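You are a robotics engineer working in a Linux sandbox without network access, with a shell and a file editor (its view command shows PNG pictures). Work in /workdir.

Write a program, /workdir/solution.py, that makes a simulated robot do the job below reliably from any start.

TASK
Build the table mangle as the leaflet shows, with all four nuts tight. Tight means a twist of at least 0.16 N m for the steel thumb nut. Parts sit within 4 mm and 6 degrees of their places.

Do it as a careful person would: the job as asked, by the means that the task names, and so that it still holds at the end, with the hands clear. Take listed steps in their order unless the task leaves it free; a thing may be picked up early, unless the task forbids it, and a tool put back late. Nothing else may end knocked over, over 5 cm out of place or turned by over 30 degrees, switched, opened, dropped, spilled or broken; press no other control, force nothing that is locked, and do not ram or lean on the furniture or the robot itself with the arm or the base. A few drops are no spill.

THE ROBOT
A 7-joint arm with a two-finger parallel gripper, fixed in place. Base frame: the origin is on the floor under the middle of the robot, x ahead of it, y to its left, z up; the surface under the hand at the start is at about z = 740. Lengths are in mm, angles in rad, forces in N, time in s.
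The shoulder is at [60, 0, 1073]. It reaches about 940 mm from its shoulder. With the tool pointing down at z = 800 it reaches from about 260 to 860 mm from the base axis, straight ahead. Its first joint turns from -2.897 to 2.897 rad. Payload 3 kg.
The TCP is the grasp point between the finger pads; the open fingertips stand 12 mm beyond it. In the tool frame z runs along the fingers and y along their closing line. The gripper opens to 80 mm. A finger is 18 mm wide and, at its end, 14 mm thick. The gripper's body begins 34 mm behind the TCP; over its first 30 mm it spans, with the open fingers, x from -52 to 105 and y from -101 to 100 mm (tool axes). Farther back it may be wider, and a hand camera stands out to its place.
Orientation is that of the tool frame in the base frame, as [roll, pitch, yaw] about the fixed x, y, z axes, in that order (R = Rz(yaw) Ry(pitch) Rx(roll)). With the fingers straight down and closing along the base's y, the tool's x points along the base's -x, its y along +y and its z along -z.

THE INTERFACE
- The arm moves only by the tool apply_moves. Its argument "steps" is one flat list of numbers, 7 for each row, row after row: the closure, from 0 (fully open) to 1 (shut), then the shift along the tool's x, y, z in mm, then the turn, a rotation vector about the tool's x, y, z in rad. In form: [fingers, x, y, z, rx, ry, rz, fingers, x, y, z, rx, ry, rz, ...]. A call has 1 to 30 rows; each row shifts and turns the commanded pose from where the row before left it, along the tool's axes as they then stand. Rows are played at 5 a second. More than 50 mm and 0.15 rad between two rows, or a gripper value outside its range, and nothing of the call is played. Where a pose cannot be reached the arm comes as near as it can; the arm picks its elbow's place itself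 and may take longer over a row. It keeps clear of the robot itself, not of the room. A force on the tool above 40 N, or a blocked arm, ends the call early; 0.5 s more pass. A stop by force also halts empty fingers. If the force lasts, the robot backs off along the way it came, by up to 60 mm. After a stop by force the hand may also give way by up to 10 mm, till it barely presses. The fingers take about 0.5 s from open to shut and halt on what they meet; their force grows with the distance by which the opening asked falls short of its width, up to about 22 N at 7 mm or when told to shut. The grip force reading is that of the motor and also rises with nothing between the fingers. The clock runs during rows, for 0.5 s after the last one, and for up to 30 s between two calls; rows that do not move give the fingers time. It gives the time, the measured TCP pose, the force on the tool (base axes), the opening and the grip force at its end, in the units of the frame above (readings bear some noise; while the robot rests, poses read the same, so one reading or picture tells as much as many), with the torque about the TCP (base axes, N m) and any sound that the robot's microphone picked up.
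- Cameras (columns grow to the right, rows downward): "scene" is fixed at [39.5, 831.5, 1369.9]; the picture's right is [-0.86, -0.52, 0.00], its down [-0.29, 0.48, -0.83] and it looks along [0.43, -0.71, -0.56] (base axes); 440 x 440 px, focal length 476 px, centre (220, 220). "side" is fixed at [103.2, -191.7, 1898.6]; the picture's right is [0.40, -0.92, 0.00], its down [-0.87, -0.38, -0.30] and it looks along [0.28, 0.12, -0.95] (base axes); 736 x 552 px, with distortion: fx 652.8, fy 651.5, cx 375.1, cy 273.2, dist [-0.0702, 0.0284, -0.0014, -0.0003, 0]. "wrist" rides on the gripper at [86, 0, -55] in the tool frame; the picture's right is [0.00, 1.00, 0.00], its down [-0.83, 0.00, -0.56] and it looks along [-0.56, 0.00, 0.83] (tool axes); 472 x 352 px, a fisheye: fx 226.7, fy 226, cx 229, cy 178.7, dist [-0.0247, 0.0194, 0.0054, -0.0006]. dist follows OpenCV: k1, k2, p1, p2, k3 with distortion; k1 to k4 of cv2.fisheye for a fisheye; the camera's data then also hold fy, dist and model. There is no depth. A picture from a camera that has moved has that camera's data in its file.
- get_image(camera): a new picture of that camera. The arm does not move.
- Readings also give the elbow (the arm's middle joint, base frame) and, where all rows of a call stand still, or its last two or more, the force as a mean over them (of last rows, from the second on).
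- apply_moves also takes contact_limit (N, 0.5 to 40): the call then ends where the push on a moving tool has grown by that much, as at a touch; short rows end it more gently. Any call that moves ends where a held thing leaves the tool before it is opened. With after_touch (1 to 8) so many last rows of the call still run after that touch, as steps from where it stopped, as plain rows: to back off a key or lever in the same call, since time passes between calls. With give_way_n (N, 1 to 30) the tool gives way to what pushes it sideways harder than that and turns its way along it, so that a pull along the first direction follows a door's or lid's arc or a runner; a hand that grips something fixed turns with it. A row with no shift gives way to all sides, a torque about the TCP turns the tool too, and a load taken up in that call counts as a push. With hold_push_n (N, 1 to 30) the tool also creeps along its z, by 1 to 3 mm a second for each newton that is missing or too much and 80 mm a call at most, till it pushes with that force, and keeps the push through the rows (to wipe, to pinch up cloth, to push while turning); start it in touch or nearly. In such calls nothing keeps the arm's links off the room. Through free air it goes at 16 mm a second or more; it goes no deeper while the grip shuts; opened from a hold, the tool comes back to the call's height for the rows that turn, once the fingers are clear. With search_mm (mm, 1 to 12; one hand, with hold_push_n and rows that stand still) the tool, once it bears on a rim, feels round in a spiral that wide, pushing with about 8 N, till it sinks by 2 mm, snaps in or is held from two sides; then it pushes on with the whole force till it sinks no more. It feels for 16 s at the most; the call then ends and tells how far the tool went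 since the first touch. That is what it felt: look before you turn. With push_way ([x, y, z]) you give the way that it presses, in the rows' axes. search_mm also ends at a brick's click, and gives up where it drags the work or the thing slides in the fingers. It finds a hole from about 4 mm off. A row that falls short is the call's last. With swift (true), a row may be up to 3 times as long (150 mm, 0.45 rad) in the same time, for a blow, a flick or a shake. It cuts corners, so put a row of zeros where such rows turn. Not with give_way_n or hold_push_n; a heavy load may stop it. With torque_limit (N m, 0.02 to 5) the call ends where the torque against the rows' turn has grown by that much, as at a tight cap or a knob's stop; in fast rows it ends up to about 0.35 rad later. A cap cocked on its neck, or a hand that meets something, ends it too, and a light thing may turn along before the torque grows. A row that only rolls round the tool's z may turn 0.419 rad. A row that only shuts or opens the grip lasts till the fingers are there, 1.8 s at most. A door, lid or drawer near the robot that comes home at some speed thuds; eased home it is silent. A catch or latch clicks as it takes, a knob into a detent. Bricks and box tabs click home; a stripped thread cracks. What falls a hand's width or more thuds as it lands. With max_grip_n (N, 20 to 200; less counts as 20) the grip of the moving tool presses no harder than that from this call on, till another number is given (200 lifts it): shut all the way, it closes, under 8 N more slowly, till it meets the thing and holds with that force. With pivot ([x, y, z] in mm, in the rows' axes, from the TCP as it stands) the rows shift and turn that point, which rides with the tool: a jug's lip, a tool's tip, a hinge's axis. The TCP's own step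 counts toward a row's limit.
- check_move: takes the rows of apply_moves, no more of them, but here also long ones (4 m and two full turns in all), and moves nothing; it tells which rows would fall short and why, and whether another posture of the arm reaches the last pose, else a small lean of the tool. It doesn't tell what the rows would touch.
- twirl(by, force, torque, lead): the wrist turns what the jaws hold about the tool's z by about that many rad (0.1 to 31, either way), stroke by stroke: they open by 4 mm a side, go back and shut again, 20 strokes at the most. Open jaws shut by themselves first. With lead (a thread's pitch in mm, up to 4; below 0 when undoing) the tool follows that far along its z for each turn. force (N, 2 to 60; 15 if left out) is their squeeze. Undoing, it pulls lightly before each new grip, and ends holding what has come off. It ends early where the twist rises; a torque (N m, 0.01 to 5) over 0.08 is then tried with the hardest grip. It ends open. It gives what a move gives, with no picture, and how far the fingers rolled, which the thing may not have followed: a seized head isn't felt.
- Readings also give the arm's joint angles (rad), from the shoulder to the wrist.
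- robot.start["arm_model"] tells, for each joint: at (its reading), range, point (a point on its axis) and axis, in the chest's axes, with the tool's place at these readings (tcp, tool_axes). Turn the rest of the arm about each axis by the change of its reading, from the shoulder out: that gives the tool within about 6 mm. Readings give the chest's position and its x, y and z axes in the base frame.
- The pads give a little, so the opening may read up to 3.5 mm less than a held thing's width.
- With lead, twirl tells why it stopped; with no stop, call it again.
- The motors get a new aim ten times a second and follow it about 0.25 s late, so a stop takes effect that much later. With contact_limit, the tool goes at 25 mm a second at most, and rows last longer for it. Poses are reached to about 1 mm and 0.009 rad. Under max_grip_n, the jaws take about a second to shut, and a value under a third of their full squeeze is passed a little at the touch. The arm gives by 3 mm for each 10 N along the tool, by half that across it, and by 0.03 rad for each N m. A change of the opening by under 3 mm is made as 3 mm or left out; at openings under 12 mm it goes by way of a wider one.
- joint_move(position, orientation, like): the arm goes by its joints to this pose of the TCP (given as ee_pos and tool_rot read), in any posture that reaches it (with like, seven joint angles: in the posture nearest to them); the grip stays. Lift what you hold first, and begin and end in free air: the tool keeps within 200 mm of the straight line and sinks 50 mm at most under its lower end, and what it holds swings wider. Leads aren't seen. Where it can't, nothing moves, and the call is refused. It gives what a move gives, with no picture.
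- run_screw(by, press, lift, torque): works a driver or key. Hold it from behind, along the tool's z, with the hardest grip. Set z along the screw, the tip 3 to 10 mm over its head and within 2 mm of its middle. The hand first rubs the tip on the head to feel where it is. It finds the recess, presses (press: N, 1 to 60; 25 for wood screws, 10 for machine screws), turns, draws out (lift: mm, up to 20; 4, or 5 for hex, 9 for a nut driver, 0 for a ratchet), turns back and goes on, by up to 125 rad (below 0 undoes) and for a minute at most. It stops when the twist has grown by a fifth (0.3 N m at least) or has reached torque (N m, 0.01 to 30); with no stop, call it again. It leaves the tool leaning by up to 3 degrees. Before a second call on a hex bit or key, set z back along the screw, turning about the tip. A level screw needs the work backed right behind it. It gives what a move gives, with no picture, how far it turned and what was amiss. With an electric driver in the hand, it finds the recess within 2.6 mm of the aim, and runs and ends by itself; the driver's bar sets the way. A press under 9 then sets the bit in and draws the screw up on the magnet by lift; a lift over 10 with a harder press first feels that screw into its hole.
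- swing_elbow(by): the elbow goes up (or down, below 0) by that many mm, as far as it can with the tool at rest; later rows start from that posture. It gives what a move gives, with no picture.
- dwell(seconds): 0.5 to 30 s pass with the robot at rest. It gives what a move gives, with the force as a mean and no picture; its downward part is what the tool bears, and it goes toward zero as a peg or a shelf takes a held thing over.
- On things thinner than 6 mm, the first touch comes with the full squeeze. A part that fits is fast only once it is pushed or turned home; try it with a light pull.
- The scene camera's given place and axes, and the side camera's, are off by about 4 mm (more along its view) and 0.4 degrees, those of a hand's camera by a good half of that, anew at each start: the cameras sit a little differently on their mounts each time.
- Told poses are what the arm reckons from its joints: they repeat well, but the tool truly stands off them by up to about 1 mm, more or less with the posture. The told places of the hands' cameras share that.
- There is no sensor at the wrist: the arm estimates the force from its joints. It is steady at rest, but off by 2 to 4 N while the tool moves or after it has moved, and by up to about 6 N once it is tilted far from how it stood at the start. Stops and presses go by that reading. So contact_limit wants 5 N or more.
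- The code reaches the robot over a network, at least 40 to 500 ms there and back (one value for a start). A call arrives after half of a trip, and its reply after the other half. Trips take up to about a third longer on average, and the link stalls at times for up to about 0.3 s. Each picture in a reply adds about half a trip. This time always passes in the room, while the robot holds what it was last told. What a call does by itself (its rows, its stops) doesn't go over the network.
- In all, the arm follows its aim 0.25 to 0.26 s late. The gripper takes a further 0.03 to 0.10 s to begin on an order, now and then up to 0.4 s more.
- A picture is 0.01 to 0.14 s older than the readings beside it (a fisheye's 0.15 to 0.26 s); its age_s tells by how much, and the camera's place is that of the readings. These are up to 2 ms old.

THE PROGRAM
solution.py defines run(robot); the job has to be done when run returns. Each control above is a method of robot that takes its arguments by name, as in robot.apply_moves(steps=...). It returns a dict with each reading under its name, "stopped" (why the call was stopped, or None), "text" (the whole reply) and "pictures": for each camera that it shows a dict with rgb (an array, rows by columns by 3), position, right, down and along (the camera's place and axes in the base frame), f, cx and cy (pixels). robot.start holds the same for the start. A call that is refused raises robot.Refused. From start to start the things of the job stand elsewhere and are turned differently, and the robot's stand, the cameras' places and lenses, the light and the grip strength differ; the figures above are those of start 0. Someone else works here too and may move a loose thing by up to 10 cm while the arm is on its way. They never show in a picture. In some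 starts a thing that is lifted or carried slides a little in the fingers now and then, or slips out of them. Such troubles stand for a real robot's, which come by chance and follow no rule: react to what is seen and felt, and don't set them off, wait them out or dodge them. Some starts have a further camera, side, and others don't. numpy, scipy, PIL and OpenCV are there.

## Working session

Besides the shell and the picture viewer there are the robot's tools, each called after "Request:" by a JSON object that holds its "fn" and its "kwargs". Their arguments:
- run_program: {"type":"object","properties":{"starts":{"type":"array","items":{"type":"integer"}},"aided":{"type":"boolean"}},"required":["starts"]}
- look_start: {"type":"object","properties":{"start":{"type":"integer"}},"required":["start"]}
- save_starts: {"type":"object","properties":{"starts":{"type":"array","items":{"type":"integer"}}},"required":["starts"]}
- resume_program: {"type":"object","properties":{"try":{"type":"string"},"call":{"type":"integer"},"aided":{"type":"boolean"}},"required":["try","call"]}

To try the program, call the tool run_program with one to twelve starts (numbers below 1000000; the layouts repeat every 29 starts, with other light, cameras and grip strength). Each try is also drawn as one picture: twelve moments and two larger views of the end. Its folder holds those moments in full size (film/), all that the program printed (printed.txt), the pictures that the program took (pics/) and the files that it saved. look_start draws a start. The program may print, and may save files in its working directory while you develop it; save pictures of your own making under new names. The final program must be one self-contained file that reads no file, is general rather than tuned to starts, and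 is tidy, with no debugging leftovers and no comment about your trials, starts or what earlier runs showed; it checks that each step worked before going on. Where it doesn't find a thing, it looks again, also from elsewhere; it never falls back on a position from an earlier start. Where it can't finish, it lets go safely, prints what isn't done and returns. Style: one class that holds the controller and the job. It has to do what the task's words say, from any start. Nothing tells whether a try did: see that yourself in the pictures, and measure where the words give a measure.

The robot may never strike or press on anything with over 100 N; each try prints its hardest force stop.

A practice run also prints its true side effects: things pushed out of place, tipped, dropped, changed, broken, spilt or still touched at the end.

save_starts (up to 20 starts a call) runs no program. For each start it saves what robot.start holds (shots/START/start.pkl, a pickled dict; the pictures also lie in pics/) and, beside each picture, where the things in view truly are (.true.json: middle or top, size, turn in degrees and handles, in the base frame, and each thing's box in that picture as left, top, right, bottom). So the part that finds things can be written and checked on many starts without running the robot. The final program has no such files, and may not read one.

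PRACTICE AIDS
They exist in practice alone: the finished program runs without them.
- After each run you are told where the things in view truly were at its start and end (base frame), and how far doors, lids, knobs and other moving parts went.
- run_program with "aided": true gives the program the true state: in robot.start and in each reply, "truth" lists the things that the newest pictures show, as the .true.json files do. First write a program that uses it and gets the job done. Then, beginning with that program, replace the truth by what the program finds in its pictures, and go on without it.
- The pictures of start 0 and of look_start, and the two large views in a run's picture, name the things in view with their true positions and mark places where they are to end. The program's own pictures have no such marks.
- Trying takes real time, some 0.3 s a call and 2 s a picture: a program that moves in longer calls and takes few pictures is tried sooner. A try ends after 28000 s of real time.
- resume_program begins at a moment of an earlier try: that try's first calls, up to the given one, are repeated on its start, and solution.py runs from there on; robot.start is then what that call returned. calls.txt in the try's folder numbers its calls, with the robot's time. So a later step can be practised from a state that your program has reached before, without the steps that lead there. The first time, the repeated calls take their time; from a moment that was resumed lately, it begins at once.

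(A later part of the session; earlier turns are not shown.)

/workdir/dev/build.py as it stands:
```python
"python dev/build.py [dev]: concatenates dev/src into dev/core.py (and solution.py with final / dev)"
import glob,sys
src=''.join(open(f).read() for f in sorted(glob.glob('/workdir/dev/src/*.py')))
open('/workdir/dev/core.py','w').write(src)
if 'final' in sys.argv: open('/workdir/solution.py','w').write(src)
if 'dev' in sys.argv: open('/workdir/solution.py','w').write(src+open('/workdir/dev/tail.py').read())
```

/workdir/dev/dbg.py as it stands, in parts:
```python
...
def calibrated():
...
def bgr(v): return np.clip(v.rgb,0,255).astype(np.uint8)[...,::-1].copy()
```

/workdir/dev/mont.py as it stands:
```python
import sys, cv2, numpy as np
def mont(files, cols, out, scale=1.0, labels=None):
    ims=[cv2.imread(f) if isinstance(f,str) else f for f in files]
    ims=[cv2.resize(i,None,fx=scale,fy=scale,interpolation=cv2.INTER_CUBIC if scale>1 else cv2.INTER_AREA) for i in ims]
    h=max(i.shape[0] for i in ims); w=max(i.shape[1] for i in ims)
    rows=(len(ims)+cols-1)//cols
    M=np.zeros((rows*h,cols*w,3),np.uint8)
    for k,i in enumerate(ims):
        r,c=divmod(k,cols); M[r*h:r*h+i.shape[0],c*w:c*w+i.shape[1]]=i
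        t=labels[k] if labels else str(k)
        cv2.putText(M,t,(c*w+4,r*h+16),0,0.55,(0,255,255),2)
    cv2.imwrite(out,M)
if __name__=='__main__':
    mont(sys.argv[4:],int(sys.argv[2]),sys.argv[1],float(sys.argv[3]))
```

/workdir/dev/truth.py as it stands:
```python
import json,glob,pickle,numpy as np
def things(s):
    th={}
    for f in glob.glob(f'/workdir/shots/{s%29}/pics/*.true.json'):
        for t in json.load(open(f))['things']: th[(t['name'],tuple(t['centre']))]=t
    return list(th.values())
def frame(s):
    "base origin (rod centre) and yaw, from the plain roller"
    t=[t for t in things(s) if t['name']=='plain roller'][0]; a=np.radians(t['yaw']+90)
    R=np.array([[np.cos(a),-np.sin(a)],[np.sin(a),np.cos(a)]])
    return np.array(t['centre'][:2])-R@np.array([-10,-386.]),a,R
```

```bash
cd /workdir; cat dev/src/b_models.py; cat dev/src/c_vision.py
```

```text
# ---------------------------------------------------------------- the kit and the hand
# A part's frame has its origin in the middle, x along its length and z up as it is built in. The base's frame has
# its origin on the table amid the four rods, with the pegs on the -x side and the crank on the -y side.

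ROD_X, ROD_Y, ROD_TOP = 26.0, 110.0, 165.0
PEG_X, PEG_Y, PEG_TOP = -55.0, 60.0, 75.0
PLATE = 12.0
SIDES = (1, -1)


def bar(height, colour, notch=0.0):
    top = height / 2
    solids = [box((-38, 38), (-12, 12), (-top, top - notch))]
    if notch:
        solids += [box(span, (-12, 12), (-top, top)) for span in ((-38, -8), (8, 38))]
    return make_shape(solids, [(x, 0, -top, top, 8.2) for x in (-ROD_X, ROD_X)], form="bar", colour=colour,
                      half=np.array([38, 12, top]), either_way_up=not notch)


def collar(diameter, height, bore, colour):
    return make_shape([drum((0, 0, 0), diameter, height)], [(0, 0, -height / 2, height / 2, bore)], 2.0, form="collar",
                      colour=colour, half=np.array([diameter, diameter, height]) / 2, either_way_up=True)


def roller(colour, *more):
    return make_shape([drum((0, 0, 0), 40, 190, X), drum((0, 0, 0), 11.8, 255, X), *more], form="roller", colour=colour,
                      half=np.array([95.0, 20, 20]), either_way_up=True)


def base_shape():
    solids = [box((-74.6, 49.6), (-149.3, 149.3), (0, PLATE + 0.5), fillet=3)]
    for y in SIDES:
        solids.append(box((-40, 40), (y * ROD_Y - 12, y * ROD_Y + 12), (0, 40), fillet=2))
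        solids += [drum((x * ROD_X, y * ROD_Y, (40 + ROD_TOP) / 2), 7.4, ROD_TOP - 40) for x in SIDES]
        solids += [drum((PEG_X, y * PEG_Y, 37), 16, 50), drum((PEG_X, y * PEG_Y, PEG_TOP - 7), 8, 14)]
        solids += [box((x * 34 - 2, x * 34 + 2), (y * 43 - 10, y * 43 + 10), (PLATE, PLATE + 6), seen=False) for x in SIDES]
    return make_shape(solids, spacing=5.0, form="base", colour="green")


SHAPES = {
    "base": base_shape(),
    "black bearing": bar(24, "black", notch=12),
    "cream bearing": bar(40, "cream", notch=13),
    "pressure pad": bar(14, "blue"),
    "brass bridge": bar(10, "yellow"),
    "red buffer": collar(19.6, 17.6, 8.2, "red"),
    "thumb nut": collar(26, 14, 8.5, "steel"),
    "drip pan": make_shape([box((-85, 85), (-30, 30), (-9, 9))], form="pan", colour="steel",
                           half=np.array([85.0, 30, 9]), either_way_up=False),
    "feed board": make_shape([box((-90, 90), (-24, 24), (-7, 7))], [(x, 0, -7, 7, 8.4) for x in (-PEG_Y, PEG_Y)],
                             form="board", colour="yellow", half=np.array([90.0, 24, 7]), either_way_up=True),
    "crank roller": roller("cream", drum((141, 0, 0), 75, 12, X), drum((159, 0, 0), 64, 26, X, seen=False)),
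    "plain roller": roller("yellow"),
}


@lru_cache(maxsize=None)
def fingers(opening):
    """The two fingers in the tool's frame."""
    solids = []
    for side in SIDES:
        inner = opening / 2
        solids.append(box((-9, 9), (side * inner, side * (inner + 14)), (-12, 12.4)))
        solids.append(box((-10.5, 10.5), (side * (inner + 6.5), side * (inner + 18.5)), (-27, 5), turn=rot(X * side * 20 * DEG)))
        solids.append(box((-10.5, 10.5), (side * inner, side * (inner + 26)), (-34, -22)))
    return bundle(solids)


PALM = bundle([
    box((-17, 17), (-104, 100), (-60, -34)), box((-20, 20), (-104, 104), (-125, -60)),
    box((-54, -29), (-16, 16), (-78, -42)), box((-44, 44), (-90, 60), (-160, -95)),
    drum((0, 0, -220), 92, 120), box((72, 108), (-14, 14), (-82, -45)), box((20, 80), (-10, 10), (-100, -66))])


# ---------------------------------------------------------------- pictures

def camera_pose(picture):
    u, _, vt = np.linalg.svd(np.array([picture["right"], picture["down"], picture["along"]], float).T)
    return pose(picture["position"], u @ vt)


def make_view(picture, hand=None):
    """A picture with its camera. `told` is the camera's pose as told, `pose` the best knowledge of it."""
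    told = camera_pose(picture)
    return Record(rgb=cv2.GaussianBlur(picture["rgb"].astype(np.float32), (0, 0), 0.6), told=told, pose=told, hand=hand,
                  focal=np.array([picture["f"], picture.get("fy", picture["f"])]), fisheye=picture.get("model") == "fisheye",
                  centre=np.array([picture["cx"], picture["cy"]]), dist=np.array(picture.get("dist", [0] * 4), float))


def project(view, points, camera=None):
    """Pixels of points; those outside the lens's field land far outside the picture."""
    q = moved(inv(view.pose if camera is None else camera), points)
    off = np.hypot(q[..., 0], q[..., 1]) + 1e-9
    angle = np.arctan2(off, q[..., 2])
    if view.fisheye:
        radius = angle * np.polyval([*view.dist[::-1], 1], np.minimum(angle, 1.3) ** 2)
    else:
        radius = np.tan(np.minimum(angle, 1.4))
    return q[..., :2] * (radius / off)[..., None] * view.focal + view.centre


def rays(view, pixels):
    m = (np.asarray(pixels, float) - view.centre) / view.focal
    radius = np.linalg.norm(m, axis=-1, keepdims=True) + 1e-9
    angle = radius if view.fisheye else np.arctan(radius)
    for _ in range(4 if view.fisheye else 0):
        angle = radius / np.polyval([*view.dist[::-1], 1], angle ** 2)
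    return np.concatenate([m / radius * np.sin(angle), np.cos(angle)], -1) @ view.pose[:3, :3].T


def on_level(view, pixels, z):
    """Where the rays of pixels meet a level plane."""
    way, eye = rays(view, pixels), view.pose[:3, 3]
    return eye + way * ((z - eye[2]) / np.minimum(way[..., 2], -1e-3))[..., None]


def in_frame(view, pixels, border=3):
    ok = ((pixels > border) & (pixels < np.array(view.rgb.shape[1::-1]) - 1 - border)).all(-1)
    return ok & (np.linalg.norm((pixels - view.centre) / view.focal, axis=-1) < 1.0)


def sample(image, pixels):
    grid = np.asarray(pixels, np.float32)
    values = cv2.remap(image, grid.reshape(len(grid), -1, 2), None, cv2.INTER_LINEAR, borderMode=cv2.BORDER_REPLICATE)
    return values.reshape(grid.shape[:-1] + image.shape[2:])


def visible_edges(shape, T, view, others):
    """The edge points of a shape at T that the view shows, in the shape's frame, with their normals in the picture."""
    rows, eye = shape.edges, moved(inv(T), view.pose[:3, 3])
    core, tangent, a, b, radius = rows[:, :3], rows[:, 3:6], rows[:, 6:9], rows[:, 9:12], rows[:, 14]
    distance = np.linalg.norm(eye - core, axis=1)
    to_eye = (eye - core) / distance[:, None]
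    facing = np.c_[(a * to_eye).sum(1), (b * to_eye).sum(1)]
    flank = ~a.any(1)
    outline = flank | ((facing > 0).sum(1) == 1)
    out = unit(np.cross(tangent, to_eye))
    out *= np.where(flank | ((out * (a + b)).sum(1) > 0), 1, -1)[:, None]
    graze = (radius / distance)[:, None]
    points = core + radius[:, None] * (out * np.sqrt(1 - np.minimum(graze, 0.9) ** 2) + to_eye * graze)
    face_width = np.where(facing > 0, facing * rows[:, 12:14] * (view.focal[0] / distance)[:, None], 99).min(1)
    weight = np.where(outline | (a == b).all(1), 1.0, 0.5) * np.where(face_width < 2.5, 0.3, 1)
    world = moved(T, points)
    pixels = project(view, world)
    step = project(view, moved(T, points + 0.5 * tangent)) - pixels
    keep = np.flatnonzero((outline | (facing > 0).all(1) & (radius == 0)) & in_frame(view, pixels))
    keep = keep[~hidden(shape.solids, eye, points[keep] + 1.5 * to_eye[keep], -0.3)]
    cover = [s for s in (others, view.hand) if s is not None]
    if cover:
        keep = keep[~hidden(joined(cover), view.pose[:3, 3], moved(T, points[keep] + 3 * to_eye[keep]), 0.7)]
    weight *= np.minimum(np.linalg.norm(step, axis=1) * 2 / (view.focal[0] / distance), 1)
    return Record(view=view, points=points[keep], pixels=pixels[keep], weight=weight[keep], outline=outline[keep],
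                  normal=unit(step[keep, ::-1] * (1, -1)))


def edge_profiles(seen, reach):
    """The contrast across each edge point, at half pixel steps from -reach to reach, between 0 and 1."""
    offsets = np.arange(-reach - 0.5, reach + 1, 0.5)
    line = seen.pixels[:, None] + offsets[:, None] * seen.normal[:, None]
    sideways = seen.normal[:, None, ::-1] * (1, -1)
    colour = sum(sample(seen.view.rgb, line + k * sideways) for k in (-1, 0, 1)) / 3
    contrast = np.linalg.norm(colour[:, 2:] - colour[:, :-2], axis=2) / (colour[:, 1:-1].mean(2) + 30)
    return offsets[1:-1], contrast / (contrast + 0.08)


def nearest_edges(seen, reach):
    """For each edge point, the offset of the best edge near it and that edge's strength."""
    offsets, strength = edge_profiles(seen, np.ceil(reach))
    left, mid, right = strength[:, :-2], strength[:, 1:-1], strength[:, 2:]
    merit = np.where((mid >= left) & (mid > right), mid * np.exp(-0.5 * (offsets[1:-1] / reach) ** 2), 0)
    row, best = np.arange(len(mid)), merit.argmax(1)
    left, mid, right = left[row, best], mid[row, best], right[row, best]
    offset = offsets[1:-1][best] + 0.25 * (right - left) / np.maximum(2 * mid - left - right, 1e-6)
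    found = merit[row, best] > 0
    return np.where(found, offset, 0), np.where(found, np.clip((mid - 0.25) / 0.35, 0, 1), 0)


def fit(shape, start, views, spread, axes=np.eye(3), others=None, search=0, mount=None):
    """Lays a shape's edges on those of the pictures.

    `spread` is how far the pose may be off: shifts along and turns about `axes`. With `search`, poses that lie up to
    that many pixels away are tried first. With `mount`, the cameras' common correction is fitted as well.
    Returns the pose, the share of its edges that were found, their number, and the correction."""
    spread = np.r_[spread, np.zeros(6) if mount is None else (2.5, 2.5, 2.5, 0.005, 0.005, 0.005)]
    free = np.flatnonzero(spread)

    def state(values):
        step = np.zeros(12)
        step[free] = values * spread[free]
        T = pose(start[:3, 3] + axes @ step[:3], rot(axes @ step[3:6]) @ start[:3, :3])
        return T, None if mount is None else nudged(mount, step[6:])

    def offsets(values, sights):
        T, correction = state(values)
        cameras = [None if mount is None else s.view.told @ correction for s in sights]
        return np.concatenate([((project(s.view, moved(T, s.points), c) - s.pixels) * s.normal).sum(1)
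                               for s, c in zip(sights, cameras)])

    def look(values):
        T, correction = state(values)
        for view in views if mount is not None else ():
            view.pose = view.told @ correction
        sights = [s for s in (visible_edges(shape, T, view, others) for view in views) if len(s.points)]
        if sum(len(s.points) for s in sights) < 10:
            return None, None, None
        slope = np.array([offsets(values + 0.01 * e, sights) for e in np.eye(len(free))]).T / 0.01
        return sights, slope, np.concatenate([s.weight for s in sights])

    values, draws = np.zeros(len(free)), np.random.default_rng(0)
    lost = Record(pose=start, score=0.0, count=0, mount=mount)
    for width in (1.0, 0.35) if search else ():
        sights, slope, weight = look(values)
        if sights is None:
            return lost
        strength = np.concatenate([edge_profiles(s, search)[1] for s in sights])
        strength = cv2.GaussianBlur(np.pad(strength ** 2, ((0, 0), (2, 2))), (5, 1), 1.0)
        trials = np.r_[[0 * values], draws.normal(0, width, (400 * len(free), len(free)))]
        column = np.clip(np.rint(2 * (trials @ slope.T + search) + 2).astype(int), 0, strength.shape[1] - 1)
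        merit = strength[np.arange(len(weight)), column] @ weight / weight.sum()
        values = values + trials[np.argmax(merit - 0.004 * ((values + trials) ** 2).sum(1))]
    for reach in (3.0, 2.0, 1.5, 1.5):
        sights, slope, weight = look(values)
        if sights is None:
            return lost
        offset, strength = np.concatenate([nearest_edges(s, reach) for s in sights], axis=1)
        step = np.zeros(len(free))
        for tolerance in (reach, reach / 2, reach / 3):
            trust = weight * strength / (1 + ((offset - slope @ step) / tolerance) ** 2) ** 2
            step = np.linalg.solve(slope.T * trust @ slope + np.eye(len(free)), slope.T @ (trust * offset) - values)
        values = values + step
    agree = strength * np.exp(-0.5 * ((offset - slope @ step) / 0.8) ** 2)
    T, correction = state(values)
    for view in views if mount is not None else ():
        view.pose = view.told @ correction
    return Record(pose=T, score=agree @ weight / weight.sum(), count=weight.sum(), mount=correction)
```

```bash
cd /workdir; cat dev/src/d_detect.py; cat dev/src/e_arm.py; cat dev/src/f_job.py
```

```text
# ---------------------------------------------------------------- finding things

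def tints(rgb):
    """Red and blue against green, and the brightness, all as logarithms."""
    r, g, b = np.moveaxis(np.log(rgb + 6), -1, 0)
    return np.stack([r - g, b - g, g], -1)


def is_green(view):
    red, blue, _ = np.moveaxis(tints(view.rgb), -1, 0)
    return (red + blue < -0.42) & (red < -0.2) & (blue < -0.08)


def search_patch(views, masks, size, lay, seeds):
    """Finds a rectangle that the masks show. It is laid by `lay` at an (x, y, heading) near one of the seeds."""
    grid = np.array(list(itertools.product(np.linspace(-1, 1, 9), repeat=2)))
    inner, border = grid * (np.array(size) / 2 - 8), grid[np.abs(grid).max(1) == 1] * (np.array(size) / 2 + 12)
    points = moved(lay, np.pad(np.r_[inner, border], ((0, 0), (0, 1))))
    sign = np.r_[np.full(len(inner), 1 / len(inner)), np.full(len(border), -0.7 / len(border))]
    draws = np.random.default_rng(0)
    for width in (40, 20, 10, 5, 2):
        world = points @ np.swapaxes(rot(np.outer(seeds[:, 2], Z)), 1, 2) + (seeds * (1, 1, 0))[:, None]
        pixels = [project(view, world) for view in views]
        merit = sum(sample(mask.astype(np.float32), p) * in_frame(view, p) for view, mask, p in zip(views, masks, pixels)) @ sign
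        best = seeds[np.argsort(-merit)[:12]]
        seeds = np.r_[best, np.repeat(best, 40, 0) + draws.normal(0, width, (40 * len(best), 3)) * (1, 1, 0.005)]
    return pose((*best[0, :2], TABLE), rot(Z * best[0, 2])), merit.max()


def silhouette(view, outlines, T, grow=0):
    """The pixels that convex outlines at T cover."""
    mask = np.zeros(view.rgb.shape[:2], np.uint8)
    for points in outlines:
        pixels = np.clip(project(view, moved(T, points)), -2000, 2000)
        cv2.fillConvexPoly(mask, cv2.convexHull(np.rint(pixels * 8).astype(np.int32)), 1, shift=3)
    return (cv2.dilate(mask, np.ones((2 * grow + 1,) * 2, np.uint8)) if grow else mask) > 0


def covered(view, solids, grow):
    """The pixels whose rays meet any of the solids."""
    height, width = view.rgb.shape[:2]
    grid = np.stack(np.meshgrid(np.arange(1, width, 3), np.arange(1, height, 3)), -1)
    eye = view.pose[:3, 3]
    mask = hidden(solids, eye, eye + 2000 * rays(view, grid).reshape(-1, 3), grow).reshape(grid.shape[:2])
    return cv2.resize(mask.astype(np.uint8), (width, height), interpolation=cv2.INTER_NEAREST) > 0


def sort_colours(view, base):
    """Adds to the view a mask for each colour, judged against the table top round each pixel."""
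    height, width = view.rgb.shape[:2]
    grid = np.stack(np.meshgrid(np.arange(width), np.arange(height)), -1)
    view.open = in_frame(view, grid, 1) & (view.hand is None or ~covered(view, view.hand, 1.5))
    ground = moved(inv(base), on_level(view, grid, TABLE))
    tint = tints(view.rgb)
    greyish = view.open & (np.abs(tint[..., :2] - (-0.1, 0.02)) < (0.16, 0.17)).all(2) & (tint[..., 2] > 4)
    near = greyish & (np.abs(ground[..., :2]) < (230, 600)).all(2)
    usual = np.median(tint[near if near.sum() > 500 else view.open], 0)
    table = usual
    for size in (20, 8):
        like = (view.open & (np.abs(tint - table) < (0.06, 0.08, 0.45)).all(2)).astype(np.float32)[..., None]
        sums = cv2.GaussianBlur(np.concatenate([tint * like, like], 2)[::4, ::4], (0, 0), size / 2)
        sums = cv2.resize(sums, (width, height))
        table = (sums[..., :3] + 0.02 * table) / (sums[..., 3:] + 0.02)
    red, blue, light = np.moveaxis(tint - table, -1, 0)
    warm = red - blue
    view.colours = {name: mask & view.open for name, mask in {
        "table": (np.abs(red) < 0.07) & (np.abs(blue) < 0.1) & (light > -0.6) & (light < 0.2),
        "red": (red > 0.45) & (blue > -0.45),
        "blue": (blue - red > 0.4) & (blue > 0.15),
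        "green": (red + blue < -0.35) & (red < -0.17) & (blue < -0.08),
        "yellow": (blue < -0.34) & (red > 0.08) & (red < 0.62),
        "black": (light < -0.72) & (red > -0.13) & (red < 0.3) & (np.abs(blue) < 0.25),
        "cream": (warm > 0.15) & (blue > -0.45) & (red > 0.02) & (red < 0.3) & (light > -0.55),
        "paper": (red > 0.02) & (red < 0.3) & (blue > -0.3) & (light > 0.1),
    }.items()}
    return view


# ---------------------------------------------------------------- the arm's reach

SHOULDER = np.array([60.0, 0.0, 1073.0])
UPPER_ARM, FOREARM, FOREARM_KINK = 326.6, 392.8, 12.1 * DEG
WRIST_BACK, WRIST_SIDE = 207.0, 88.0
STRETCH, ROLL = (218.0, 714.0), (-3.60, 2.03)
FOREARM_SOLIDS = bundle([box((-380, 50), (-70, 70), (-55, 55))])


def posture(poses):
    """For tool poses: the distance from shoulder to wrist, about where the last joint stands, and the forearm's pose."""
    poses = np.asarray(poses).reshape(-1, 4, 4)
    along, back = poses[:, :3, 2], poses[:, :3, 3] - WRIST_BACK * poses[:, :3, 2] - SHOULDER
    outward = unit(back * (1, 1, 0))

    def square(v):
        return v - (v * along).sum(1, keepdims=True) * along

    side = unit(square(outward))
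    for _ in range(3):
        wrist = back - WRIST_SIDE * side
        stretch = np.linalg.norm(wrist, axis=1)
        bend = np.arccos(np.clip((FOREARM ** 2 + stretch ** 2 - UPPER_ARM ** 2) / (2 * FOREARM * stretch), -1, 1))
        slope = (np.arcsin(wrist[:, 2] / stretch) - bend - FOREARM_KINK)[:, None]
        forearm = unit(wrist * (1, 1, 0)) * np.cos(slope) + Z * np.sin(slope)
        side = unit(square(forearm) * np.sign((forearm * side).sum(1, keepdims=True)) + 0.2 * square(outward))
    roll = np.arctan2((side * poses[:, :3, 1]).sum(1), -(side * poses[:, :3, 0]).sum(1))
    frames, level = np.tile(np.eye(4), (len(poses), 1, 1)), unit(np.cross(Z, wrist))
    frames[:, :3] = np.stack([forearm, level, np.cross(forearm, level), wrist + SHOULDER], -1)
    return stretch, wrap(roll - np.mean(ROLL)) + np.mean(ROLL), frames


def spare_reach(poses):
    """How far, roughly in mm, each pose lies inside the arm's reach; below 0 it is out of reach."""
    stretch, roll, _ = posture(poses)
    return np.min([stretch - STRETCH[0], STRETCH[1] - stretch, 200 * (roll - ROLL[0]), 200 * (ROLL[1] - roll)], axis=0)


def to_polar(T):
    """Bearing and radius from the shoulder, height, the tool's spin from the bearing, and its lean."""
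    x, y, _ = T[:3, 3] - SHOULDER
    bearing = np.arctan2(y, x)
    lean = unit(np.cross(-Z, T[:3, 2])) * np.arccos(np.clip(-T[2, 2], -1, 1))
    middle = np.pi - posture(T)[1][0]
    spin = wrap(heading(rot(-lean) @ T[:3, :3]) - bearing - middle) + middle
    return np.r_[bearing, np.hypot(x, y), T[2, 3], spin, (rot(-Z * bearing) @ lean)[:2]]


def from_polar(values):
    values = np.atleast_2d(values)
    bearing, radius, z, spin = values.T[:4]
    poses = np.tile(np.eye(4), (len(values), 1, 1))
    poses[:, :3, :3] = rot(np.outer(bearing, Z)) @ rot(np.c_[values[:, 4:], 0 * z]) @ pointing_down(spin[:, None])
    poses[:, :3, 3] = np.c_[SHOULDER[0] + radius * np.cos(bearing), radius * np.sin(bearing), z]
    return poses


def line(start, goal, stride, turn=0.12):
    """Evenly spaced poses from just after the start to the goal."""
    distance, angle = gap_between(start, goal)
    count = int(max(1, np.ceil(distance / stride), np.ceil(angle / turn)))
    spin = rotvec(start[:3, :3].T @ goal[:3, :3])
    return [pose(start[:3, 3] + s * (goal[:3, 3] - start[:3, 3]), start[:3, :3] @ rot(s * spin))
            for s in np.arange(1, count + 1) / count]


def cheapest_path(cost, lengths, start, goal):
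    """The cheapest way between two cells of a grid of costs whose cells have these lengths, or None."""
    index = np.arange(cost.size).reshape(cost.shape)
    froms, tos, weights = [], [], []
    for step in itertools.product((0, 1), (-1, 0, 1), (-1, 0, 1)):
        here = tuple(slice(max(0, -d), n - max(0, d)) for d, n in zip(step, cost.shape))
        there = tuple(slice(max(0, d), n - max(0, -d)) for d, n in zip(step, cost.shape))
        weight = (cost[here] + cost[there]) * (np.linalg.norm(np.multiply(step, lengths)) + 1e-6)
        open_ = np.isfinite(weight)
        froms.append(index[here][open_])
        tos.append(index[there][open_])
        weights.append(weight[open_])
    graph = csr_matrix((np.concatenate(weights), (np.concatenate(froms), np.concatenate(tos))), (cost.size,) * 2)
    before = csgraph.dijkstra(graph, indices=index[start], return_predecessors=True)[1]
    path = [index[goal]]
    while path[-1] != index[start]:
        if before[path[-1]] < 0:
            return None
        path.append(before[path[-1]])
    return path[::-1]


def plan_route(start, goal, mover, obstacles, laden):
    """Poses that take the tool round the obstacles. A laden hand stays low, so that a slip would do little harm."""
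    a, b = to_polar(start), to_polar(goal)
    b[0] = a[0] + wrap(b[0] - a[0])
    change = b - a
    across = np.hypot(change[0] * max(a[1], b[1]), change[1])
    count = int(max(across / 25, abs(change[2]) / 25, abs(change[3]) / 0.13, np.linalg.norm(change[4:]) / 0.1)) + 1
    rises, swerves = np.arange(-16, 22) * 15.0, np.arange(-4, 5) * 25.0
    ends = (0, 16, 4), (count, 16, 4)
    share = np.linspace(0, 1, count + 1)[:, None]
    for turning in (share, np.minimum(2 * share, 1), np.maximum(2 * share - 1, 0)):
        grid = np.zeros((count + 1, len(rises), len(swerves), 6))
        grid += np.c_[a[:3] + share * change[:3], a[3:] + turning * change[3:]][:, None, None]
        grid[..., 2] += rises[:, None]
        grid[..., 1] += swerves
        cells = grid.reshape(-1, 6)
        poses = from_polar(cells)
        spare = spare_reach(poses)
        room = np.full(len(poses), -1.0)
        lowest = np.min(poses[:, 2, :3] @ mover.centre.T - np.abs(np.einsum("pj,sjk->psk", poses[:, 2, :3], mover.R)
                                                                  * mover.half).sum(2), 1) + cells[:, 2] - TABLE
        usable = (spare >= min(0, *spare_reach([start, goal])) - 0.1) & (lowest > -3) & (cells[:, 2] < max(1080, a[2], b[2]) + 1)
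        room[usable] = np.minimum(clearance(mover, poses[usable], obstacles),
                                  clearance(FOREARM_SOLIDS, posture(poses[usable])[2], obstacles))
        cost = (1 + 0.4 * (30 - room) + 0.5 * np.maximum(0, (30 if laden else 60) - lowest) + 0.2 * np.maximum(0, 15 - spare)
                + np.maximum(lowest, 0) / (40 if laden else 600)).reshape(grid.shape[:3])
        room, usable = room.reshape(cost.shape), usable.reshape(cost.shape)
        allowed = usable & (room >= 12)
        for i, level, middle in ends:
            allowed[i, level:, middle] |= usable[i, level:, middle] & (room[i, level:, middle] >= room[i, level, middle] - 0.5)
        path = cheapest_path(np.where(allowed, cost, np.inf), (max(across / count, 10), 15, 25), *ends)
        if path is not None:
            points = cells[path]
            points[1:-1] = (points[:-2] + 2 * points[1:-1] + points[2:]) / 4
            return list(from_polar(points[1:]))
    return None


def paced(start, poses, stride, turn=0.14):
    """The way through the poses, cut into rows of about the given stride and turn."""
    fine = [start]
    for T in poses:
        fine += line(fine[-1], T, stride / 4, turn / 4)
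    rows = [start]
    for T, following in zip(fine[1:], fine[2:]):
        distance, angle = gap_between(rows[-1], following)
        if distance > stride or angle > turn:
            rows.append(T)
    return rows[1:] + [fine[-1]]


class MangleBuilder:
    def __init__(self, robot):
        self.robot = robot
        self.read(robot.start)
        self.aim = self.tool
        self.closure = max(0.0, 1 - self.opening / 80)
        self.lens = inv(self.tool) @ camera_pose(robot.start["pictures"]["wrist"])
        self.mount = np.eye(4)
        self.things = []

    def read(self, reply):
        self.reply = reply
        self.tool = pose(reply["ee_pos"], Rotation.from_euler("xyz", reply["tool_rot"]).as_matrix())
        self.opening = reply["gripper_width"]

    def rows(self, poses):
        rows, last = [], self.aim
        for T in poses:
            step = inv(last) @ T
            rows.append([self.closure, *step[:3, 3], *rotvec(step[:3, :3])])
            last = T
        return [float(value) for row in rows for value in row]

    def play(self, poses, **options):
        for i in range(0, len(poses), 30):
            self.read(self.robot.apply_moves(steps=self.rows(poses[i:i + 30]), **options))
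            short = [v for key, v in self.reply.items() if key.startswith("out of reach")]
            if self.reply["stopped"] or short:
                print("STOP", self.reply["stopped"], short)
                self.aim = self.tool
                return False
            self.aim = poses[i:i + 30][-1]
        return True

    def travel(self, goal):
        obstacles = joined([solids_at(SHAPES[t.kind].solids, t.pose) for t in self.things])
        route = plan_route(self.aim, goal, joined([fingers(80), PALM]), obstacles, False)
        if route is None:
            print("no route"); return False
        return self.play(paced(self.aim, route, 45) + [goal])

    def look(self):
        return make_view(self.robot.get_image(camera="wrist")["pictures"]["wrist"])

    def run(self):
        V=[make_view(self.robot.start['pictures'][n]) for n in ('scene','wrist')]; M=[is_green(v) for v in V]
        P=np.concatenate([on_level(v,np.argwhere(m)[:,::-1],752) for v,m in zip(V,M)])
        r=np.hypot(P[:,0]-60,P[:,1]); P=P[(r>200)&(r<900)]
        g=np.random.default_rng(0); seeds=np.c_[P[g.integers(len(P),size=2000),:2],g.uniform(0,np.pi,2000)]
        T,m=search_patch(V,M,(124,300),pose((0,0,752)),seeds)
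        if T[:3,0]@(T[:3,3]-SHOULDER)<0: T=T@pose(R=rot(Z*np.pi))
        B=T@pose((14,0,0))
        SHAPES['leaf']=make_shape([box((170,420),(-330,220),(0,280))])
        self.things=[Record(kind='base',pose=B),Record(kind='leaf',pose=B)]
        def at(x,y,z,spin,lean=(0,0)):
            v=to_polar(pose(moved(B,(x,y,z)),pointing_down(0))); v[3]=spin*DEG; v[4:]=np.array(lean)*DEG; G=from_polar(v)[0]
            if spare_reach(G)[0]<0: print('skip',x,y,z,spin); return
            if self.travel(G):
                st,ro,_=posture(self.tool); j=self.reply['joint angles']; print(x,y,z,spin,lean,'roll %.2f %.2f j3 %.2f'%(ro[0],j[6],j[2]),'err',(self.tool[:3,3]-G[:3,3]).round(1),(rotvec(self.tool[:3,:3]@G[:3,:3].T)).round(3)); self.look()
        at(0,0,260,180)
        for spin in (80,130,180,230,280,330,370): at(-5,0,200,spin)
        at(0,110,195,180); at(0,-110,195,180); at(0,-110,195,270); at(0,110,195,90)
        at(-20,0,200,180,(0,20)); at(-20,0,200,180,(0,-20)); at(-20,0,200,180,(20,0)); at(-20,0,200,180,(-20,0))
        for x,y in [(-110,-450),(90,-450),(60,-150),(-110,-150),(-110,150),(60,150),(90,450),(-110,450)]: at(x,y,270,180)
        at(-10,-276,120,180); at(-10,-386,120,180);at(-10,-330,140,270); at(-130,-450,120,180);at(-140,-100,120,180); at(-140,100,120,180); at(-50,330,120,180); at(70,330,120,180)
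        self.robot.get_image(camera="scene")


def run(robot):
    MangleBuilder(robot).run()
```

```bash
cd /workdir; cat dev/dbg.py; ls runs
```

```text
import sys,pickle,glob,json,time; sys.path.insert(0,'/workdir/dev')
import os; os.system('python /workdir/dev/build.py')
from core import *
import core
from mont import mont
np.set_printoptions(suppress=True, precision=2, linewidth=180)
NOM=pose((86,0,-55),np.array([[0,1,0],[-.8266,0,-.5628],[-.5628,0,.8266]]).T)
def hand_of(tool,w): return solids_at(joined([fingers(round(w)),Record(centre=PALM.centre[:2],half=PALM.half[:2],R=PALM.R[:2],round=PALM.round[:2])]),tool)
def wview(pic,w=80):
    v=make_view(pic); v.tool=v.told@inv(NOM); v.hand=hand_of(v.tool,w); return v
def draw(view,items,k=3,crop=None,others=None):
    im=cv2.resize(np.clip(view.rgb,0,255).astype(np.uint8)[...,::-1],None,fx=k,fy=k,interpolation=cv2.INTER_CUBIC); allp=[]
    for shape,T in items:
        s=visible_edges(shape,T,view,others)
        if not len(s.points): continue
        off,st=nearest_edges(s,1.5); allp.append(s.pixels)
        for p,o,g in zip(s.pixels,off,st):
            cv2.circle(im,tuple(np.rint(((p+.5)*k-.5)*8).astype(int)),8,(0,255,0) if g>.3 and abs(o)<.8 else (255,0,255),-1,cv2.LINE_AA,3)
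    if crop and allp:
        c=(np.concatenate(allp).min(0)+np.concatenate(allp).max(0))/2; x,y=np.clip(c-crop/2,0,np.array(view.rgb.shape[1::-1])-crop).astype(int)*k
        im=im[y:y+crop*k,x:x+crop*k]
    return im
def tpose(t):
    n=t['name']; yaw=t['yaw']+(0 if n in('drip pan','feed board') else 90)
    T=pose(t['centre'],rot(Z*yaw*DEG))
    return T@pose((-22,0,0)) if n=='crank roller' else T
def six(T): return np.r_[T[:3,3],rotvec(T[:3,:3])/DEG]
import truth as TR
def load(run):
    "views (with truth) of a recorded run"
    log=pickle.load(open(run+'/rec.pkl','rb')); V=[]; w=80
    for name,kw,r in log:
        w=r.get('gripper_width',w)
        if name=='get_image' and kw['camera']=='wrist':
            v=wview(r['pictures']['wrist'],w); v.truth=r.get('truth'); V.append(v)
    return log,V
def true_base(s):
    o,a,R=TR.frame(s); return pose((*o,740),rot(Z*a))
def dims(make,p0,items,iters=3,prior=1.0):
    "items: list of (views, T, spread, others); joint linear solve for dims with per-item pose free"
    p=np.array(p0,float)
    for it in range(iters):
        sh=make(p); alts=[make(p+0.02*e) for e in np.eye(len(p))]; H=np.eye(len(p))/prior**2; g=(p0-p)/prior**2; sc=[]
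        for item in items:
            views,T,spread,others=item
            r=fit(sh,T,views,spread,others=others); T=item[1]=r.pose; sc.append(r.score); Js=[];Ks=[];os_=[];ws=[]
            for v in views:
                s=visible_edges(sh,T,v,others)
                if len(s.points)<5: continue
                off,st=nearest_edges(s,2.0); J=[]
                for a in alts:
                    q=visible_edges(a,T,v,others)
                    i=np.linalg.norm(s.points[:,None]-q.points,axis=2).argmin(1); d=((q.pixels[i]-s.pixels)*s.normal).sum(1)/0.02
                    J.append(np.where(np.abs(d)<8,d,0))
                K=[((project(v,moved(pose(T[:3,3]+e[:3],rot(e[3:])@T[:3,:3]),s.points))-s.pixels)*s.normal).sum(1)/0.01 for e in np.diag(spread)*0.01]
                Js.append(np.array(J).T); Ks.append(np.array(K).T); os_.append(off); ws.append(s.weight*st/(1+(off/1.0)**2)**2)
            if not Js: continue
            J,K,o,w=map(np.concatenate,(Js,Ks,os_,ws)); A=np.linalg.inv(K.T*w@K+np.eye(6)); B=J.T*w@K
            H+=J.T*w@J-B@A@B.T; g+=J.T@(w*o)-B@A@(K.T@(w*o))
        p=p+np.linalg.solve(H,g); print(p,'score %.3f'%np.mean(sc))
    return p
def calibrated():
    "all survey runs, calibrated: list of (start, views, base pose, log)"
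    out=[]
    for r in sorted(glob.glob('/workdir/runs/016*'))+['/workdir/runs/015_start201']:
        s=int(r.split('start')[1]); log,V=load(r); B=true_base(s)
        f=fit(SHAPES['base'],B,[v for v in V[:16] if np.linalg.norm(v.tool[:2,3]-B[:2,3])<140],(3,3,.5,0,0,.01),search=6,mount=np.eye(4))
        for v in V: v.pose=v.told@f.mount
        out.append((s,V,f.pose,log))
    return out
def paint(v):
    im=np.zeros(v.rgb.shape,np.uint8); im[v.open]=(255,0,255)
    for n,c in [('table',(140,120,100)),('paper',(255,255,255)),('cream',(150,220,240)),('black',(50,50,50)),('yellow',(0,160,255)),('green',(0,130,0)),('blue',(255,60,0)),('red',(0,0,255))]: im[v.colours[n]]=c
    return im
def bgr(v): return np.clip(v.rgb,0,255).astype(np.uint8)[...,::-1].copy()
003_start0
004_start0
005_start0
006_start0
007_start0
008_start0
009_start0
010_start0
011_start0
012_start0
013_start0
014_start116
014_start29
014_start58
014_start87
015_start200
015_start201
016_start200
016_start209
016_start213
016_start214
016_start216
016_start223
016_start225
```

View /workdir/start0/pics/000_scene.png

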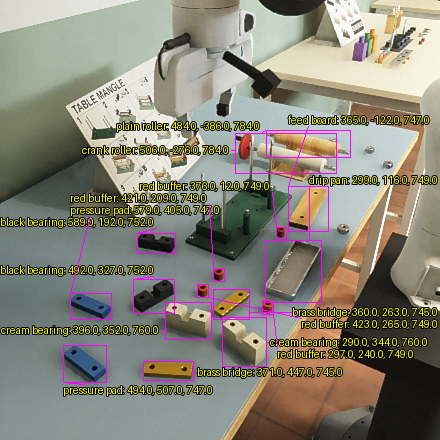

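```bash
cd /workdir; cat dev/truth.py dev/mont.py; cat dev/t6.py; cat dev/t5.py; ls view | head -50; cat shots/0/pics/*scene.true.json | head -50
```

```text
import json,glob,pickle,numpy as np
def things(s):
    th={}
    for f in glob.glob(f'/workdir/shots/{s%29}/pics/*.true.json'):
        for t in json.load(open(f))['things']: th[(t['name'],tuple(t['centre']))]=t
    return list(th.values())
def frame(s):
    "base origin (rod centre) and yaw, from the plain roller"
    t=[t for t in things(s) if t['name']=='plain roller'][0]; a=np.radians(t['yaw']+90)
    R=np.array([[np.cos(a),-np.sin(a)],[np.sin(a),np.cos(a)]])
    return np.array(t['centre'][:2])-R@np.array([-10,-386.]),a,R
import sys, cv2, numpy as np
def mont(files, cols, out, scale=1.0, labels=None):
    ims=[cv2.imread(f) if isinstance(f,str) else f for f in files]
    ims=[cv2.resize(i,None,fx=scale,fy=scale,interpolation=cv2.INTER_CUBIC if scale>1 else cv2.INTER_AREA) for i in ims]
    h=max(i.shape[0] for i in ims); w=max(i.shape[1] for i in ims)
    rows=(len(ims)+cols-1)//cols
    M=np.zeros((rows*h,cols*w,3),np.uint8)
    for k,i in enumerate(ims):
        r,c=divmod(k,cols); M[r*h:r*h+i.shape[0],c*w:c*w+i.shape[1]]=i
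        t=labels[k] if labels else str(k)
        cv2.putText(M,t,(c*w+4,r*h+16),0,0.55,(0,255,255),2)
    cv2.imwrite(out,M)
if __name__=='__main__':
    mont(sys.argv[4:],int(sys.argv[2]),sys.argv[1],float(sys.argv[3]))
from dbg import *
D=calibrated(); ims=[]
def leaf(p):
    w,h,lean=p; R=rot(Y*lean*DEG); b=box((-1,1),(-w/2,w/2),(0,h),turn=R); b.centre=R@b.centre; return make_shape([b],spacing=10.03)
def rack(p):
    l,y0,y1,t,px,pw,py,pd,ph=p
    s=[box((-l,l),(y0,y1),(0,t))]
    for x in SIDES:
        for c in (0,-110):
            for k in SIDES: s.append(box((x*px-pw,x*px+pw),(c+k*py-pd,c+k*py+pd),(0,ph)))
    return make_shape(s,spacing=3.03)
items=[];ritems=[]
for k,(s,V,B,log) in enumerate(D):
    vs=[sort_colours(v,B) for v in V[:1]+V[16:22]]
    g=np.random.default_rng(0); P=moved(B,g.uniform((80,-400,0),(400,400,0),(1500,3))); seeds=np.c_[P[:,:2],heading(B)+g.uniform(-.6,.6,1500)]
    lay=pose((0,0,TABLE),rot(Y*-60*DEG))@pose((148.5,0,0))
    T,m=search_patch(vs,[v.colours['paper'] for v in vs],(297,420),lay,seeds)
    r=fit(leaf((420,297,30)),T,vs,(10,10,0,0,0,.03),search=12)
    print(s,six(inv(B)@T),m,six(inv(B)@r.pose),r.score); items.append([vs,r.pose,np.array((2,2,0,0,0,.01)),None])
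    C=B@pose((-10,-276,0)); near=[v for v in V if np.linalg.norm(v.pose[:3,3]-moved(C,(0,-55,0)))<260]
    oth=joined([solids_at(SHAPES['crank roller'].solids,C@pose((0,0,44))),solids_at(SHAPES['plain roller'].solids,C@pose((0,-110,44)))])
    ritems.append([near,C,np.array((.3,.3,0,0,0,.001)),oth])
p=dims(leaf,np.array((420,297,30.)),items,6,3)
q=dims(rack,np.array((56,-160,36,6,46,6,25,4,42.)),ritems,8,3)
vv=[make_view(D[i][3][-1][2]["pictures"]["scene"]) for i in (2,7)]
mont([draw(vv[0],[(leaf(p),items[2][1])],2),draw(vv[1],[(leaf(p),items[7][1])],2)]+[draw(i[0][j],[(rack(q),i[1])],2,others=i[3]) for i,j in ((ritems[7],0),(ritems[7],2))],2,"view/a.png",0.7)
from dbg import *
D=calibrated(); ims=[]
for k,(s,V,B,log) in enumerate(D):
    v=V[[21,19,16,22,20,-2,-5,0][k]]; t=time.time(); sort_colours(v,B); print(time.time()-t); ims+=[bgr(v),paint(v)]
mont(ims,4,'view/a.png')
a.png
b.png
c.png
l1.png
l2.png
m.png
m2.png
m3.png
{"time_s": 0.0, "things": [{"name": "black bearing", "centre": [589.0, 192.0, 752.0], "size": [24.0, 76.0, 24.0], "yaw": -75.0, "tilt": 0, "foot_top_z": [740.0, 764.0], "box": [137, 233, 175, 253]}, {"name": "black bearing", "centre": [492.0, 327.0, 752.0], "size": [24.0, 76.0, 24.0], "yaw": -17.0, "tilt": 0, "foot_top_z": [740.0, 764.0], "box": [133, 279, 174, 313]}, {"name": "cream bearing", "centre": [396.0, 352.0, 760.0], "size": [24.0, 76.0, 40.0], "yaw": 100.0, "tilt": 0, "foot_top_z": [740.0, 780.0], "box": [165, 302, 211, 339]}, {"name": "cream bearing", "centre": [290.0, 344.0, 760.0], "size": [24.0, 76.0, 40.0], "yaw": 75.0, "tilt": 0, "foot_top_z": [740.0, 780.0], "box": [222, 317, 266, 366]}, {"name": "pressure pad", "centre": [494.0, 507.0, 747.0], "size": [24.0, 76.0, 14.0], "yaw": -97.0, "tilt": 0, "foot_top_z": [740.0, 754.0], "box":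 [63, 345, 106, 382]}, {"name": "pressure pad", "centre": [579.0, 405.0, 747.0], "size": [24.0, 76.0, 14.0], "yaw": -86.0, "tilt": 0, "foot_top_z": [740.0, 754.0], "box": [70, 293, 111, 319]}, {"name": "brass bridge", "centre": [371.0, 447.0, 745.0], "size": [24.0, 76.0, 10.0], "yaw": 117.0, "tilt": 0, "foot_top_z": [740.0, 750.0], "box": [143, 361, 193, 380]}, {"name": "brass bridge", "centre": [360.0, 263.0, 745.0], "size": [24.0, 76.0, 10.0], "yaw": -12.0, "tilt": 0, "foot_top_z": [740.0, 750.0], "box": [213, 289, 249, 319]}, {"name": "red buffer", "centre": [421.0, 209.0, 749.0], "size": [20.0, 20.0, 18.0], "yaw": 2.0, "tilt": 0, "foot_top_z": [740.0, 758.0], "box": [213, 268, 224, 281]}, {"name": "red buffer", "centre": [423.0, 265.0, 749.0], "size": [20.0, 20.0, 18.0], "yaw": -19.0, "tilt": 0, "foot_top_z": [740.0, 758.0], "box": [197, 284, 208, 297]}, {"name": "red buffer", "centre": [376.0, 12.0, 749.0], "size": [20.0, 20.0, 18.0], "yaw": 0.0, "tilt": 0, "foot_top_z": [740.0, 758.0], "box": [276, 227, 286, 238]}, {"name": "red buffer", "centre": [297.0, 240.0, 749.0], "size": [20.0, 20.0, 18.0], "yaw": -108.0, "tilt": 0, "foot_top_z": [740.0, 758.0], "box": [262, 300, 273, 314]}, {"name": "crank roller", "centre": [506.0, -276.0, 784.0], "size": [76.0, 76.0, 300.0], "yaw": -90.0, "tilt": 90, "foot_top_z": [739.0, 828.0], "box": [235, 133, 336, 173]}, {"name": "plain roller", "centre": [484.0, -386.0, 784.0], "size": [40.0, 40.0, 256.0], "yaw": -90.0, "tilt": 90, "foot_top_z": [760.0, 807.0], "box": [266, 130, 350, 157]}, {"name": "drip pan", "centre": [299.0, 116.0, 749.0], "size": [170.0, 60.0, 18.0], "yaw": -86.0, "tilt": 0, "foot_top_z": [740.0, 758.0], "box": [265, 240, 321, 302]}, {"name": "feed board", "centre": [365.0, -122.0, 747.0], "size": [180.0, 48.0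, 14.0], "yaw": -84.0, "tilt": 0, "foot_top_z": [740.0, 754.0], "box": [288, 186, 328, 231]}]}
```

```bash
cd /workdir; time python dev/t6.py; cat > dev/t7.py <<'E'
from dbg import *
D=calibrated()
s,V,B,log=D[-1]
print(len(V))
mont([bgr(v) for v in V[16:]],4,'view/b.png')
E
python dev/t7.py
```

```text
200 [268.79 -66.33   0.52   0.     0.    16.96] 2.2124779972029316 [277.88 -71.85   0.52   0.     0.    17.06] 0.745524959819439
209 [160.   128.81   0.48   0.     0.    -5.88] 2.5555643717447913 [167.08 125.11   0.48   0.     0.    -5.89] 0.7234789727191012
213 [178.83  16.62   0.38   0.     0.    -0.44] 2.870900848765432 [185.88   7.2    0.38   0.     0.    -0.41] 0.7637770348539481
214 [213.44  -2.52  -0.04   0.     0.    -5.43] 2.4834801191165123 [219.72  -6.47  -0.04   0.     0.    -5.62] 0.6824469902933827
216 [236.1   99.3    0.85   0.     0.     1.11] 2.4539794168354554 [245.17 101.56   0.85   0.     0.     1.23] 0.7027816389532278
223 [256.57  59.16   0.08   0.     0.    -8.9 ] 2.2980854552469134 [263.38  55.3    0.08   0.     0.    -9.8 ] 0.7296719936329739
225 [187.96 -92.35  -0.07   0.     0.    -1.05] 2.826128472222222 [196.24 -91.52  -0.07   0.     0.    -1.32] 0.668914945340127
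201 [243.32  22.68   0.1    0.     0.     2.54] 2.425094039351852 [252.18  21.78   0.1    0.     0.     2.07] 0.6967167223545873
[420.03 297.    29.72] score 0.714
[420.28 297.01  29.45] score 0.719
[420.98 297.01  29.1 ] score 0.732
[422.02 296.49  28.71] score 0.773
[422.55 297.01  28.51] score 0.832
[422.78 297.01  28.44] score 0.847
[  55.9  -160.05   35.95    5.76   46.05    6.01   24.97    4.09   41.77] score 0.302
[  55.84 -159.99   35.99    5.54   46.1     6.04   24.96    4.2    41.51] score 0.318
[  55.76 -159.93   36.08    5.32   46.15    6.09   24.96    4.33   41.24] score 0.331
[  55.65 -159.78   36.21    5.1    46.18    6.17   24.92    4.46   40.96] score 0.347
[  55.5  -159.54   36.3     4.99   46.16    6.27   24.89    4.58   40.73] score 0.370
[  55.41 -159.46   36.36    4.89   46.11    6.34   24.84    4.71   40.54] score 0.386
[  55.31 -158.27   36.4     5.01   46.02    6.4    24.79    4.82   40.35] score 0.396
[  55.22 -157.93   36.46    5.18   45.91    6.45   24.72    4.92   40.16] score 0.409
32
real	0m55.108s
user	0m53.678s
sys	0m6.688s
```

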